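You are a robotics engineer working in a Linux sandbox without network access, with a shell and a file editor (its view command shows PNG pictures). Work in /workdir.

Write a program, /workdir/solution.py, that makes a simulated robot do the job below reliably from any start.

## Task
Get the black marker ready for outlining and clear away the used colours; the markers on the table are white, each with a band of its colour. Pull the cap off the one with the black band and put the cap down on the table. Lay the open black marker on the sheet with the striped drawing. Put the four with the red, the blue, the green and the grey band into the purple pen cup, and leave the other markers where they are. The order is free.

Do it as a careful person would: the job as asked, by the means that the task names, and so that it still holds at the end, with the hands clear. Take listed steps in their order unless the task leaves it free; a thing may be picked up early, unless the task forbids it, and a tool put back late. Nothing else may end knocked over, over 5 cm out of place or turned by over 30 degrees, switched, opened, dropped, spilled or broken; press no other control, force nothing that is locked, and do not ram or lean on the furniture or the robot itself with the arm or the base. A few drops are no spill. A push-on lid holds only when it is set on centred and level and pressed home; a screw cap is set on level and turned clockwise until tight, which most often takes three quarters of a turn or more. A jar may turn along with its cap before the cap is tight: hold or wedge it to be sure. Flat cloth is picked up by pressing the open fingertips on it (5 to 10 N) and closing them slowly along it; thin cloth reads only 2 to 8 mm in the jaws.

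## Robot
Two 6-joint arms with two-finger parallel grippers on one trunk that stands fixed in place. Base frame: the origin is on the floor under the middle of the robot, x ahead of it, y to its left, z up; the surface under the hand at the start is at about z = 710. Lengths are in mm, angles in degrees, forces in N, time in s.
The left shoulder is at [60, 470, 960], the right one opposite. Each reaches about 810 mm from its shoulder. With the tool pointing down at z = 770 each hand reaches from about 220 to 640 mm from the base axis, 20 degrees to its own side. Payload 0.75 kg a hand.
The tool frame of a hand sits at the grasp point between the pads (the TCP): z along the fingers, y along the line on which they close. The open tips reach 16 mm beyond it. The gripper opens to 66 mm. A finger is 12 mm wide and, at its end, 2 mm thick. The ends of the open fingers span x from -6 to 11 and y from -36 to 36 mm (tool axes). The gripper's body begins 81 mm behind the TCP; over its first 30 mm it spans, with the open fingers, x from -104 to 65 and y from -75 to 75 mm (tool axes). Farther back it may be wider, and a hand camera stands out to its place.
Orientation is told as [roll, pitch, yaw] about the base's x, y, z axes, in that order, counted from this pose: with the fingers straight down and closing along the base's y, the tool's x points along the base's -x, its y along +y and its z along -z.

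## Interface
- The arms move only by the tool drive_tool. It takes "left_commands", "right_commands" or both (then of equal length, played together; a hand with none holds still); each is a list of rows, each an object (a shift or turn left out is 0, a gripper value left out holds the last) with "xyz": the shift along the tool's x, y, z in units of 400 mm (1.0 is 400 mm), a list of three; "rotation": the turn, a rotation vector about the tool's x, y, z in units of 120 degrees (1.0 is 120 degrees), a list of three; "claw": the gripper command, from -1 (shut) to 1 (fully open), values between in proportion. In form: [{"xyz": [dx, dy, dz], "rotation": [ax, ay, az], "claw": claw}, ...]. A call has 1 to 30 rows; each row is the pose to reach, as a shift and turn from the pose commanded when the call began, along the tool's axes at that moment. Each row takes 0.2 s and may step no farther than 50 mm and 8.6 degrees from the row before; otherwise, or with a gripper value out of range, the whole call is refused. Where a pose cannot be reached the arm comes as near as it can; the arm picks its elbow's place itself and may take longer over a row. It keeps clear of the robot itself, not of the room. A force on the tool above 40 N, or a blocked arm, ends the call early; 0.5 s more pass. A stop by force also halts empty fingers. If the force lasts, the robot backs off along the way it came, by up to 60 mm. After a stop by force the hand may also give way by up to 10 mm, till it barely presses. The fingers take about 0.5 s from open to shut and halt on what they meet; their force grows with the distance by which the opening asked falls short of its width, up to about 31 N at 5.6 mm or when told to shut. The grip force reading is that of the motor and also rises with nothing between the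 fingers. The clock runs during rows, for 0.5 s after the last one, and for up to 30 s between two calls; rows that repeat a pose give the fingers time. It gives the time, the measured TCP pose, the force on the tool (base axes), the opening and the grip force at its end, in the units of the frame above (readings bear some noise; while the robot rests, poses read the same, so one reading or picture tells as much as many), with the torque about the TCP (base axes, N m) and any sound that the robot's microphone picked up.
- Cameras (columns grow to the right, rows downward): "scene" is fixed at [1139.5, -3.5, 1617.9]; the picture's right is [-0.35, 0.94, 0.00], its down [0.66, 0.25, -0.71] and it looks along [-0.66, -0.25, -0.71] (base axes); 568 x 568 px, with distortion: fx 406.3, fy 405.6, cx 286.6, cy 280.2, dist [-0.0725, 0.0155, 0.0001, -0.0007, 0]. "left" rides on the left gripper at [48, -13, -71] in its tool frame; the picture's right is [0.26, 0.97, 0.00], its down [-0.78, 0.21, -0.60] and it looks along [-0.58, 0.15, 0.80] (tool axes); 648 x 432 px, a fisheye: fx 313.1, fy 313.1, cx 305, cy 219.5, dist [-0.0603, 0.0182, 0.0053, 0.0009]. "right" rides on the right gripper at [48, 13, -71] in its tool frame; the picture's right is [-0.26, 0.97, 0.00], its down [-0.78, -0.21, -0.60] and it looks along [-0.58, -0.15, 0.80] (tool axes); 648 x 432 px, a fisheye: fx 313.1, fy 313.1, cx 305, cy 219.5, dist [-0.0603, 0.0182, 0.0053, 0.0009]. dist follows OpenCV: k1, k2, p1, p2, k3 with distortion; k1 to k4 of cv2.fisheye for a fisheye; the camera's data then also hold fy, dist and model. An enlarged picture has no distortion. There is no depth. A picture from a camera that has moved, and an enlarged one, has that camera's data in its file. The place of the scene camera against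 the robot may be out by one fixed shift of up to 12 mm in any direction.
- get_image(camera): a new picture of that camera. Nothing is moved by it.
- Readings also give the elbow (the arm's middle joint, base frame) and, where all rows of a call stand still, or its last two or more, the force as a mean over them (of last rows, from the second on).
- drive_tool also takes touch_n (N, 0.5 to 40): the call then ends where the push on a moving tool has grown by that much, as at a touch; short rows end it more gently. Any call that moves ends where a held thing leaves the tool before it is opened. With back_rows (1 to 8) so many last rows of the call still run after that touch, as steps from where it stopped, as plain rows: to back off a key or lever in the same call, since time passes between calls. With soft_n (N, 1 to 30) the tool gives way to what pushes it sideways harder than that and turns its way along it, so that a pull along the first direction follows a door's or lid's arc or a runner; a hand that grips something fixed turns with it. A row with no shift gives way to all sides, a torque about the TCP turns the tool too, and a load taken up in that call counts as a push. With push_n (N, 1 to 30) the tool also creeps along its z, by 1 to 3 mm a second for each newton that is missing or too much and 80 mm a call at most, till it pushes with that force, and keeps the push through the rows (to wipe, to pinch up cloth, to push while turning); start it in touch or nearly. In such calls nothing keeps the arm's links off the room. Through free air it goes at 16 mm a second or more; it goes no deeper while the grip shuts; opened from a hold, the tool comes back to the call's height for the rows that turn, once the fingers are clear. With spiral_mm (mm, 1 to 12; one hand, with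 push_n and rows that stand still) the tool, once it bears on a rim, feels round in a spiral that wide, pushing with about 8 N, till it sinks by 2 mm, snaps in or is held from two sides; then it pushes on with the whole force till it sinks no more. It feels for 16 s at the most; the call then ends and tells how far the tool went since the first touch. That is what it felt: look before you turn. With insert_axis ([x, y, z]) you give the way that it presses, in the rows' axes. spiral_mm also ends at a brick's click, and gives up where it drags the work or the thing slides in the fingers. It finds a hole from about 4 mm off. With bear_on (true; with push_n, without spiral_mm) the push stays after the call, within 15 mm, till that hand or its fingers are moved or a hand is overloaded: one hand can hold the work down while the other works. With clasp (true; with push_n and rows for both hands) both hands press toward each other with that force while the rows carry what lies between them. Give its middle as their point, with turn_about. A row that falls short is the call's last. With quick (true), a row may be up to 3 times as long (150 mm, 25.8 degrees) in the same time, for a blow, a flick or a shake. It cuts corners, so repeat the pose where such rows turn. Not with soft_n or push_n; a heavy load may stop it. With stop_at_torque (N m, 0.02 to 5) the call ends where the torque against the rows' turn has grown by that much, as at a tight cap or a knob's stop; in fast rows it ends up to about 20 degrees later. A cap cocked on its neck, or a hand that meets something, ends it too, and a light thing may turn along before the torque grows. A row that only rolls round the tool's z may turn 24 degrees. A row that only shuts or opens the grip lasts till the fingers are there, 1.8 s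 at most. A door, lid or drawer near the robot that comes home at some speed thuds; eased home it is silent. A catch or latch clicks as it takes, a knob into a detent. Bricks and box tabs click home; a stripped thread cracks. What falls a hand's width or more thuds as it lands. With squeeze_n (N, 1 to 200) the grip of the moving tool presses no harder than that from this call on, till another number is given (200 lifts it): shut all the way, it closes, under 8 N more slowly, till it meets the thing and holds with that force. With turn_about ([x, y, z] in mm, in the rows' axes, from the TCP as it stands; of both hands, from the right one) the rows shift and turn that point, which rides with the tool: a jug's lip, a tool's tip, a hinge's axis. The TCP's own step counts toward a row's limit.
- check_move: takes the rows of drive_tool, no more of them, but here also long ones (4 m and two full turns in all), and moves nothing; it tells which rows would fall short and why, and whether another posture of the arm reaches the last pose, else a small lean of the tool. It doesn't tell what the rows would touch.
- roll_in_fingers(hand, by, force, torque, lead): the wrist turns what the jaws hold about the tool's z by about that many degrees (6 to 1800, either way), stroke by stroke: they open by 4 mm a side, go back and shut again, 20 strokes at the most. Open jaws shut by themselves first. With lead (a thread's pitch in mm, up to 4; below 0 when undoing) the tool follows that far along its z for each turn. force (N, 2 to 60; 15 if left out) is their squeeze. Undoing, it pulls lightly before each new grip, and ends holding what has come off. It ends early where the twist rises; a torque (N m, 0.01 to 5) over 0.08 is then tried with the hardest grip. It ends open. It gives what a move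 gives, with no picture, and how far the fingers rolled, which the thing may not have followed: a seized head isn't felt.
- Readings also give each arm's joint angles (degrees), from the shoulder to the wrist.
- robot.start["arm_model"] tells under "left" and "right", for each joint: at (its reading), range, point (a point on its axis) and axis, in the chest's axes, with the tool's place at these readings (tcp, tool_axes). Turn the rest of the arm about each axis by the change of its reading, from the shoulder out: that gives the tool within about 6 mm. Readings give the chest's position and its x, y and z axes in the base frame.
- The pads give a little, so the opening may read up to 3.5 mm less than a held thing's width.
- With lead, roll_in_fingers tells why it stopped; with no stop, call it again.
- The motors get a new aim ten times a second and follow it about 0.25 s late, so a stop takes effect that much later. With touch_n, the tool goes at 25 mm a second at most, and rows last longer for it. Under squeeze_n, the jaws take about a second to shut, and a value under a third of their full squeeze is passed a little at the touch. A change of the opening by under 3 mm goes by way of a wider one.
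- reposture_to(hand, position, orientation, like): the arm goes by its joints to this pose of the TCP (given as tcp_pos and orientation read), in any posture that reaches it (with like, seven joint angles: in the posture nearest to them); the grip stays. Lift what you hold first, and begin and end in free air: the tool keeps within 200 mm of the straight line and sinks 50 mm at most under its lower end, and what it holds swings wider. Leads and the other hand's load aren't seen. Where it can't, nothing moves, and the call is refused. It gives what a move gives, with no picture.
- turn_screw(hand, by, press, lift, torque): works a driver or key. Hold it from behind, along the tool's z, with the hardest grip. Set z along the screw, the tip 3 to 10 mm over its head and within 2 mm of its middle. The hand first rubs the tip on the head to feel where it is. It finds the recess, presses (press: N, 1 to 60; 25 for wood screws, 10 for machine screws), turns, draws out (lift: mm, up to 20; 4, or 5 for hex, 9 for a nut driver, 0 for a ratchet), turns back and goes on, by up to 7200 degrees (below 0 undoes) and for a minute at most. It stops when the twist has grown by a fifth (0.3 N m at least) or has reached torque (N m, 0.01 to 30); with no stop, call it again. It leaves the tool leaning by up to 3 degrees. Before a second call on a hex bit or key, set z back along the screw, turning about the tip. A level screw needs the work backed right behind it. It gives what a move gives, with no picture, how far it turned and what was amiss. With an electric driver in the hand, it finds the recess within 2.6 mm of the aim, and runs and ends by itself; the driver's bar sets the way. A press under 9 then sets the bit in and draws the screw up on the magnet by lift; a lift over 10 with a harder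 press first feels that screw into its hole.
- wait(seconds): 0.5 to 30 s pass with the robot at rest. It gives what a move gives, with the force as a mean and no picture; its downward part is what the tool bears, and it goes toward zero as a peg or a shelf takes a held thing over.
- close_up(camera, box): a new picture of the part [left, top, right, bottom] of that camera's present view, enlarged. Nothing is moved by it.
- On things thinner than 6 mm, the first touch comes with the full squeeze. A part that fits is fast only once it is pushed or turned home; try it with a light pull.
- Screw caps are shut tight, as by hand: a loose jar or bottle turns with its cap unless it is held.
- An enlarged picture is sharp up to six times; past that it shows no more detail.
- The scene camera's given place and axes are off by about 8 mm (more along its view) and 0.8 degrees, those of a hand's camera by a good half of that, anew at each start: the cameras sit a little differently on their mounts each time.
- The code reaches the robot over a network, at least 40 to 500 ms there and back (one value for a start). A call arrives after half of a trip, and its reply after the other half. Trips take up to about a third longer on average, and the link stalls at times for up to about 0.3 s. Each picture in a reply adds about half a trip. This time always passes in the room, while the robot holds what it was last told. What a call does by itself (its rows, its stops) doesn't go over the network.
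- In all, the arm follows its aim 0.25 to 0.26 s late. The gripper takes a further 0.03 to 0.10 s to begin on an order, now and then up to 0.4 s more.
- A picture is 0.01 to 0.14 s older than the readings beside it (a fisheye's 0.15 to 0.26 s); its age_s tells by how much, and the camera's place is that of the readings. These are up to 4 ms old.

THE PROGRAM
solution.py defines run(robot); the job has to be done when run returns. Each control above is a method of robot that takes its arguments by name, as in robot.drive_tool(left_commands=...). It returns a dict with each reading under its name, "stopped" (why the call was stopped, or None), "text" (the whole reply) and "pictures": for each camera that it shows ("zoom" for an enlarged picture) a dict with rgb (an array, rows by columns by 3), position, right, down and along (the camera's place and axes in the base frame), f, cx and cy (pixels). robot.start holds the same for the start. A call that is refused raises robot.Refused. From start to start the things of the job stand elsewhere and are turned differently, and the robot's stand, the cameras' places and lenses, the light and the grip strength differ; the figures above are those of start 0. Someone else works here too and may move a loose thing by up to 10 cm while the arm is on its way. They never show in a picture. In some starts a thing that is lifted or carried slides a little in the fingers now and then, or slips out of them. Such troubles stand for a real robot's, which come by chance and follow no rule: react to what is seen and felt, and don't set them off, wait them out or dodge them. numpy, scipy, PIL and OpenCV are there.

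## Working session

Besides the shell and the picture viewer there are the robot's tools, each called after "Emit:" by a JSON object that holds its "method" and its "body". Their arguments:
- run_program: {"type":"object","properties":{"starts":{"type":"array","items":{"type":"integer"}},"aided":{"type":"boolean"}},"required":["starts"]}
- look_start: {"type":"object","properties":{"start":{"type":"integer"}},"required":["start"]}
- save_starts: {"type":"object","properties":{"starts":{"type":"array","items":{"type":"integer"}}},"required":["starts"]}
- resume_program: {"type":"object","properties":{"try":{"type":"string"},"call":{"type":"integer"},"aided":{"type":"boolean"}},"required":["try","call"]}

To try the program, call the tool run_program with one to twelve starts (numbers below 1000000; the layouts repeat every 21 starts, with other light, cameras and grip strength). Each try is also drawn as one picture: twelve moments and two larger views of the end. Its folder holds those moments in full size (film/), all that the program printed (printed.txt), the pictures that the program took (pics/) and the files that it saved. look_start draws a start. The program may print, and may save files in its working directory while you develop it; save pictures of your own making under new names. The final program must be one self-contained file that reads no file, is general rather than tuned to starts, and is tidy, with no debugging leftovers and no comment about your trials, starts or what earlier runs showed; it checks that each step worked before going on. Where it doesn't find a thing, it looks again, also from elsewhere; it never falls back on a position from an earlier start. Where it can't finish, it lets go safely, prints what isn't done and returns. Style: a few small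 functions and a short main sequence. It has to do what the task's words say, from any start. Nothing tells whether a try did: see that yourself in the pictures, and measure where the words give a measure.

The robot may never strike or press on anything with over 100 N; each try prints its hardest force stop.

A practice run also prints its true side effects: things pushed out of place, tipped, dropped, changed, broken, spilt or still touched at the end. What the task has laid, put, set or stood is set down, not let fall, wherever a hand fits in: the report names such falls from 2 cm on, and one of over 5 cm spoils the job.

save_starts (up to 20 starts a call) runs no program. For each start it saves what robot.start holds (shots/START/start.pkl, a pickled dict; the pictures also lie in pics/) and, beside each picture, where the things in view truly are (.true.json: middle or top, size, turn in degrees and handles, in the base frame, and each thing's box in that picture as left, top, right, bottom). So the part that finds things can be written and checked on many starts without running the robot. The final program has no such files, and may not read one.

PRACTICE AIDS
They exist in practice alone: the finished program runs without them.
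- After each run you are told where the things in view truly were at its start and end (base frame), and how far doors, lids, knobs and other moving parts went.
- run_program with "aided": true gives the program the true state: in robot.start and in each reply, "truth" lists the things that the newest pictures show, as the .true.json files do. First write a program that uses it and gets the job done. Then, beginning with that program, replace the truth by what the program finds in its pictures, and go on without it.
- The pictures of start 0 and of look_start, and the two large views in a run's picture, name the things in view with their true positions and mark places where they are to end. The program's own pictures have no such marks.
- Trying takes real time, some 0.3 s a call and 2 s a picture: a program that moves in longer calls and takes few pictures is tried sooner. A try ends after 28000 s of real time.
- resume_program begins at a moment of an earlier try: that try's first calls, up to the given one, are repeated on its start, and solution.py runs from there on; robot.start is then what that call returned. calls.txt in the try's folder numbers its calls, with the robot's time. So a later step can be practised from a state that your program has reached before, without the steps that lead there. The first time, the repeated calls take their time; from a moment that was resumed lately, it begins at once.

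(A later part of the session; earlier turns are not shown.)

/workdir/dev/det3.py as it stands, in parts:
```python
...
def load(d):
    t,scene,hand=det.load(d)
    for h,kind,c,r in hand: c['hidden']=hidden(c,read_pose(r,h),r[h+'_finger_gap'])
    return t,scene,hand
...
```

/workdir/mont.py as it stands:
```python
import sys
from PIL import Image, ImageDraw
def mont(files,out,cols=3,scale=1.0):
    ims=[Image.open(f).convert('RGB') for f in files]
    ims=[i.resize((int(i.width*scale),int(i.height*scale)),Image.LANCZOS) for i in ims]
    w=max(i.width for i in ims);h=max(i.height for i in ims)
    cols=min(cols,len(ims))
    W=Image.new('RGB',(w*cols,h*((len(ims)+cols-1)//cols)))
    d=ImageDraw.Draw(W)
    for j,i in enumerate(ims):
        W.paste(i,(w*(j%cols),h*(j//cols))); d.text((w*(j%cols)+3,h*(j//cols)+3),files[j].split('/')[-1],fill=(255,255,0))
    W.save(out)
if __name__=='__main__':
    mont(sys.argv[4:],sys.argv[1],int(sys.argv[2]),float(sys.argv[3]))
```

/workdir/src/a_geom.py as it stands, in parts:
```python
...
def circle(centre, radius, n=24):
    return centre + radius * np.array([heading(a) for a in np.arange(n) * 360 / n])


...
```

```bash
cd /workdir; cat > notes.sh <<'EOF'
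#!/bin/bash
# usage: notes.sh run [width]
grep -v " world " runs/$1/notes.txt | sed -E 's/Grasp\(hand=.(.)[a-z]*., place=([-0-9.]*), tilt=([0-9]*), roll=([-0-9]*), opening=([0-9]*), cost=\(?([0-9]*\.?[0-9]?)[0-9]*\)?\)/\1\2\/t\3\/r\4\/o\5\/c\6/g; s/([0-9]\.[0-9]{2})[0-9]+/\1/g; s/  +/ /g' | cut -c1-${2:-230}
EOF
chmod +x notes.sh; ./notes.sh 010_start6; echo; ./notes.sh 010_start2 | head -30
```

```text
[104 183s] calibration [ 4.6 1.8 -0.1 -0.1 0.4 0.8 -0.2 -0.2 0.1 0.5 -0.6 0.3 -2. 0.3 1.7 0.1 0.1 0. 0.2 -0.3 0.4 -0.4 -1.3 -2.7 -2.9 2.4 -6.6 0.3 0. -0. ] 0.33 [121, 102, 52, 88, 43, 91, 47, 97, 115, 142, 129, 176, 160, 104] [ 36
[122 213s] sight blue r21.0/t22/r0/o36/c2.3 [(([2.4, 0.6, 0. ]), (-0.49))]
[135 225s] touch [12.8 11.1 9.9 7.1 4.5 2.1 1.6 1.6 1.5] [5.6 4.9 5.8 5.4 5.4 5.1 6.5 8.3 9.3] [1.6 1.2 1.5] [-7.1, -8.3, 9.3]
[137 228s] grip 11.8 21.9 [0.8 1.4 1.5]
[145 240s] cup (0.33, ([0.9, 0.5, 0. ]), 15) [-0.2 -0. 0. ]
[153 247s] down [1.2 5. ] [-1.8 4.6] [0.8 4.2] [-1.2 5. ] [0.7 4.9]
[181 285s] sight grey r21.0/t22/r0/o36/c0.3 [(([4.8, 4.8, 0. ]), (-5.26e-15))]
[193 297s] touch [14.2 10.7 9.8 7.2 3.6 2.7 1.6 1.6] [ 5.2 5.8 5.8 5. 4.7 4.3 6.7 10.3] [-0. 0.1 1.6] [-16.2, -12.3, 10.3]
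[195 300s] grip 11.7 21.6 [-0.2 1.3 1.7]
[201 309s] cup (0.33, ([0.9, 0.5, 0. ]), 15) [0.1 0.1 0. ]
[211 317s] down [-1.4 4.9] [-0.7 5.5] [-0.8 5.4] [-0.1 4.1] [1.5 4.7]
[240 359s] sight red r21.0/t12/r0/o36/c0.8 [(([0.4, 1.1, 0. ]), (0.0))]
[252 370s] touch [12.7 10.6 9.3 6.6 3.8 1.7 1.7] [ 4.8 4.8 4. 4. 4.7 7. 11.8] [-1.3 0.1 1.7] [-2.5, -3.1, 11.8]
[254 373s] grip 11.7 21.6 [-0.5 0.5 1.3]
[260 383s] cup (1.13, ([0.9, 0.5, 0. ]), 15) [-0. 0. 0.]
[270 391s] down [-0.8 5.7] [-0.3 3.9] [1.2 3.6] [-2. 4.8] [2.3 3. ]
[298 429s] sight green l21.0/t22/r12/o36/c1.1 [(([2.7, 1. , 0. ]), (0.0))]
[309 440s] touch [14.6 13.5 10.1 7.9 5.5 4.7] [ 6.7 7. 7.6 7.1 7.4 17.7] [ 1.4 -0.4 4.7] [-5.4, 7.4, 17.7]
[311 442s] grip 11.5 22.0 [ 0.1 -0.3 4.4]
[317 451s] cup (0.0, ([1., 0., 0.]), 15) [0.1 0. 0. ]
[324 457s] down [-0.1 6.7] [1.8 6.4] [-2. 6.] [1.1 5.4] [1.2 4.9]
[344 471s] shift Marker(colour='black', band=([310., -50., 716.]), way=([-0.5, 0.9, 0. ]), eye=([1097.5, 310.1, 1441.4]))
[351 502s] sight black r-40.0/t22/r0/o36/c0.0 [(([2.3, 2.8, 0. ]), (-1.99))]
[363 514s] touch [13.1 9.4 5.4 2.9 1.1 1. 1. ] [ 4.5 5.7 6.5 7. 8. 10.1 12. ] [0.6 0.3 1. ] [-4.6, -2.9, 12.0]
[365 516s] grip 11.8 21.9 [-0.6 0.1 0.9]
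[382 532s] touch [10.6 10.1 5.2 3.5 1.8 1.8] [ 4.6 5.3 6. 6.7 9.9 14.8] [-1. -0.3 1.8] [-12.1, -13.3, 14.8]
[410 572s] sight black r-76.0/t40/r12/o36/c3.1 []
[410 572s] PRINT the black marker is not where it was
[434 615s] sight black r-76.0/t40/r12/o36/c3.1 [(([0.4, 7.4, 0. ]), (-0.49))]
[443 629s] sight black l21.0/t22/r0/o36/c0.0 [(([2. , 0.6, 0. ]), (-1.59e-14))]
[453 640s] touch [13.3 10.7 8.3 6.5 6.6] [ 6.2 4.9 4.9 9.4 12.6] [ 1.6 -0.8 6.6] [-2.0, -6.7, 12.6]
[471 654s] touch [14.2 14.4 12.6 8.9 5.7 3.9 1.9 1.1 1.1 1.1] [ 3.1 5.2 6. 6.5 5.3 6.5 5. 7.3 8.7 14.7] [-0.4 -0.9 1.1] [-9.3, 18.1, 14.7]
[473 657s] grip 11.2 21.7 [ 0.5 -0.7 6.1]
[474 659s] grip 11.9 20.3 [0.5 0.1 0.9]
[479 661s] pull [-0.7 1.6 0.9] [12.6, -23.3, -0.4] [-1. 0.4 5.8] 11.9 11.0
[480 662s] SOUND heard pop
[480 662s] pull [-6.8 13.1 0.9] [11.1, -18.5, 1.1] [-2. 0.8 5.7] 11.9 11.0
[481 662s] pull [-12. 20.5 0.8] [10.1, -18.1, -0.5] [-2. 0.7 5.6] 11.9 11.0
[482 663s] pull [-15.4 26.6 0.9] [8.8, -18.7, -1.0] [-1.9 0.7 5.6] 11.9 11.0
[483 664s] pull [-19.5 33.4 0.9] [8.3, -17.5, -2.2] [-1.9 0.6 5.6] 11.9 11.0
[484 665s] pull [-23.1 39.1 1. ] [7.1, -17.9, -2.6] [-1.8 0.6 5.6] 11.9 11.0
[511 704s] touch [12.8 10.6 7.8 5.4 3.7 1.9] [ 5.6 6.5 5.5 6.8 5.2 10.9] [1. 0.2 1.9] [-9.9, -9.1, 10.9]

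[111 199s] calibration [-9.3 15.3 -1. 0.3 0.1 0.2 0.7 0.3 -0.2 0.1 2.3 4.6 -3.6 0.5 -0.8 0. -0.1 0. 1.2 -0.3 0. -1. -1.5 0.3 6.8 2. -4.4 0.3 -0.1 0. ] 0.29 [226, 194, 119, 131, 84, 88, 207, 152, 119, 157, 189, 218, 120, 170] [ 440
[128 228s] sight blue r21.0/t22/r0/o36/c3.2 [(([2.2, 0.3, 0. ]), (-9.54e-15))]
[138 238s] touch [13.4 13.5 10.2 7.1 4.4 2.9 3.1] [5.5 3.9 5.6 2.9 5.4 8.1 9.7] [ 0.6 -0.5 3.1] [-19.9, -18.4, 9.7]
[140 241s] grip 11.9 32.8 [ 0.8 -0.6 3.1]
[147 254s] cup (0.33, ([0.9, 0.5, 0. ]), 15) [-0.5 0. 0. ]
[154 260s] down [-1.2 4.9] [-0.4 4.9] [-0.4 5.1] [0. 4.5] [0.9 4.5]
[183 301s] sight grey r21.0/t32/r12/o36/c2.8 [(([4.6, 5.3, 0. ]), (0.49))]
[195 313s] touch [12.8 10. 8.1 7.6 7.8 7.7] [ 7.1 7.5 7.9 5.7 9. 10.5] [2.9 0.8 7.7] [-18.9, -11.0, 10.5]
[197 316s] grip 11.6 32.4 [0.7 0.1 6.2]
[203 325s] cup (0.0, ([1., 0., 0.]), 15) [-0.4 0. 0. ]
[213 334s] down [-0.5 4.6] [-0.2 5.2] [0.7 5.5] [-2.7 4.2] [2.8 4.6]
[241 370s] sight red r-76.0/t12/r0/o36/c0.6 [(([1.7, 0.6, 0. ]), (-3.18e-15))]
[257 385s] touch [15.2 13.6 9.4 7.8 5.9 3.1 2.1 2.1 2. ] [ 4.8 6.4 4.9 5.5 5.8 5.2 7.7 8.9 14.5] [-0. 1.3 2. ] [-6.5, -11.3, 14.5]
[259 387s] grip 11.3 32.5 [-0.6 1.1 2.1]
[265 398s] cup (1.13, ([0.9, 0.5, 0. ]), 15) [0. 0. 0.]
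[273 405s] down [-0.1 4.2] [-0.2 5.7] [0.1 5. ] [-0.2 4.8] [-1.1 3.8]
[302 446s] sight green l21.0/t32/r0/o36/c0.6 [(([ 1.4, -2.3, 0. ]), (0.0))]
[314 457s] touch [14.5 12.7 9.3 5.5 3.5 1.4 0.1 -0.2] [ 7.7 5.9 5.8 7.4 7.5 8.9 11.5 22.6] [ 1.2 -0.3 -0.2] [-13.3, 8.5, 22.6]
[316 460s] grip 11.8 32.7 [ 2.1 -0.4 -0. ]
[322 471s] cup (0.0, ([1., 0., 0.]), 15) [ 0.2 -0. 0. ]
[331 478s] down [-1. 5.7] [0.1 6.2] [0.2 5.4] [-0.3 6. ] [0.3 5.8]
[351 492s] shift Marker(colour='black', band=([510., 100., 716.]), way=([0.3, 1. , 0. ]), eye=([1130.5, 43. , 1653.3]))
[358 527s] sight black r-76.0/t40/r0/o36/c1.2 []
[358 527s] PRINT the black marker is not where it was
[375 544s] shift Marker(colour='black', band=([510., 100., 716.]), way=([0.3, 1. , 0. ]), eye=([1130.5, 43. , 1653.3]))
[382 580s] sight black r-76.0/t40/r0/o36/c1.2 []
[382 580s] PRINT the black marker is not where it was
[399 598s] shift Marker(colour='black', band=([510., 100., 716.]), way=([0.3, 1. , 0. ]), eye=([1130.5, 43. , 1653.3]))
[406 638s] sight black r-76.0/t40/r0/o36/c1.2 []
[406 638s] PRINT the black marker is not where it was
```

```bash
cd /workdir; cat > dev/views.py <<'EOF'
import pickle,sys,cv2,numpy as np
# usage: views.py out run:n run:n ...
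ims=[]
for a in sys.argv[2:]:
    r,n=a.split(':')
    V=pickle.load(open(f'/workdir/runs/{r}/views.pkl','rb'))
    v=min(V,key=lambda v:abs(v[0]-int(n)))
    im=cv2.imdecode(v[1],-1);rgb=im[...,:3].astype(float);rgb[im[...,3]<128]*=.3
    rgb=np.ascontiguousarray(np.uint8(np.clip(rgb*180/np.percentile(rgb,90),0,255))[...,::-1])
    for c,b,w in v[4]:
        p=(b[:2]-v[2]).astype(int);cv2.circle(rgb,tuple(p.tolist()),12,(0,255,255),1);cv2.putText(rgb,str(c),(int(p[0])+12,int(p[1])),0,.4,(0,0,255))
    cv2.putText(rgb,f'{r}:{v[0]}',(3,12),0,.45,(0,255,255))
    if rgb.shape[0]>600: rgb=rgb[60:900]
    ims.append(rgb)
h=max(i.shape[0] for i in ims)
cv2.imwrite(sys.argv[1],np.hstack([np.pad(i,((0,h-i.shape[0]),(0,4),(0,0))) for i in ims]))
EOF
python3 dev/views.py /tmp/v.png 010_start2:358 010_start6:410 010_start6:434; ls runs/010_start6/*.jpg | tr '\n' ' '; ls runs/010_start2/pics | grep right.png | tr '\n' ' '
```

```text
runs/010_start6/snap_159_out.jpg runs/010_start6/snap_217_out.jpg runs/010_start6/snap_276_out.jpg runs/010_start6/snap_330_out.jpg runs/010_start6/snap_387_lay.jpg runs/010_start6/snap_478_grip.jpg runs/010_start6/snap_488_pulled.jpg runs/010_start6/snap_516_lay.jpg runs/010_start6/snap_522_laid.jpg 000_right.png 153_right.png 185_right.png 211_right.png 246_right.png 270_right.png 307_right.png 390_right.png 414_right.png 439_right.png 464_right.png 489_right.png 514_right.png 
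```

View /tmp/v.png

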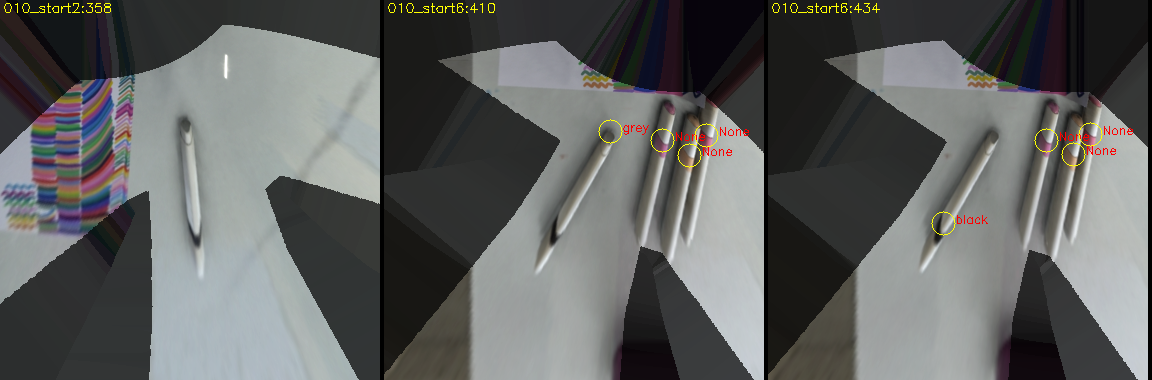

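```bash
cd /workdir; grep world runs/010_start2/notes.txt | awk '{print $1, $(NF-3),$(NF-2),$(NF-1),$NF}' | head -6; python3 mont.py /tmp/m.png 2 0.62 runs/010_start6/snap_{478_grip,488_pulled,516_lay,522_laid}.jpg $(ls runs/010_start2/snap_*_out.jpg)
```

```text
[122 [347.9 49.9 710. ]
[175 [347.8 49.9 710. ]
[235 [347.7 49.9 710. ]
[295 [354.6 49.2 710. ]
[351 [357.5 53. 710. ]
[375 [357.7 53. 710. ]
```

View /tmp/m.png

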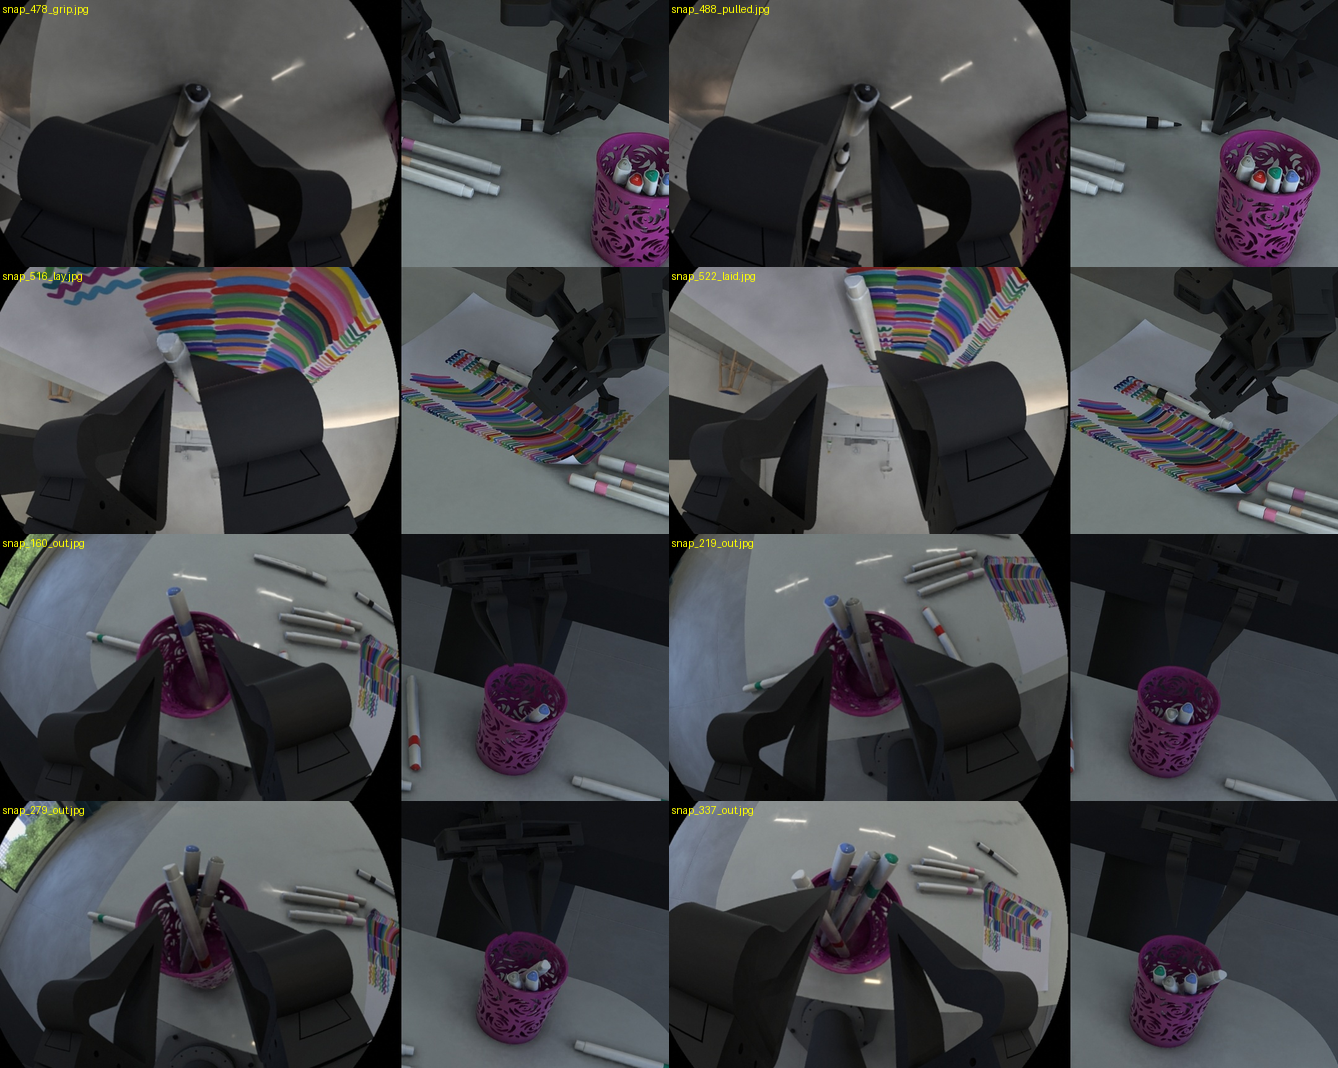

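```bash
cd /workdir; python3 dev/views.py /tmp/v.png 010_start6:600 010_start2:600; python3 -c "
import cv2;i=cv2.imread('/tmp/v.png');cv2.imwrite('/tmp/v.png',cv2.resize(i,None,fx=1.2,fy=1.2))"
```

```text
(no output)
```

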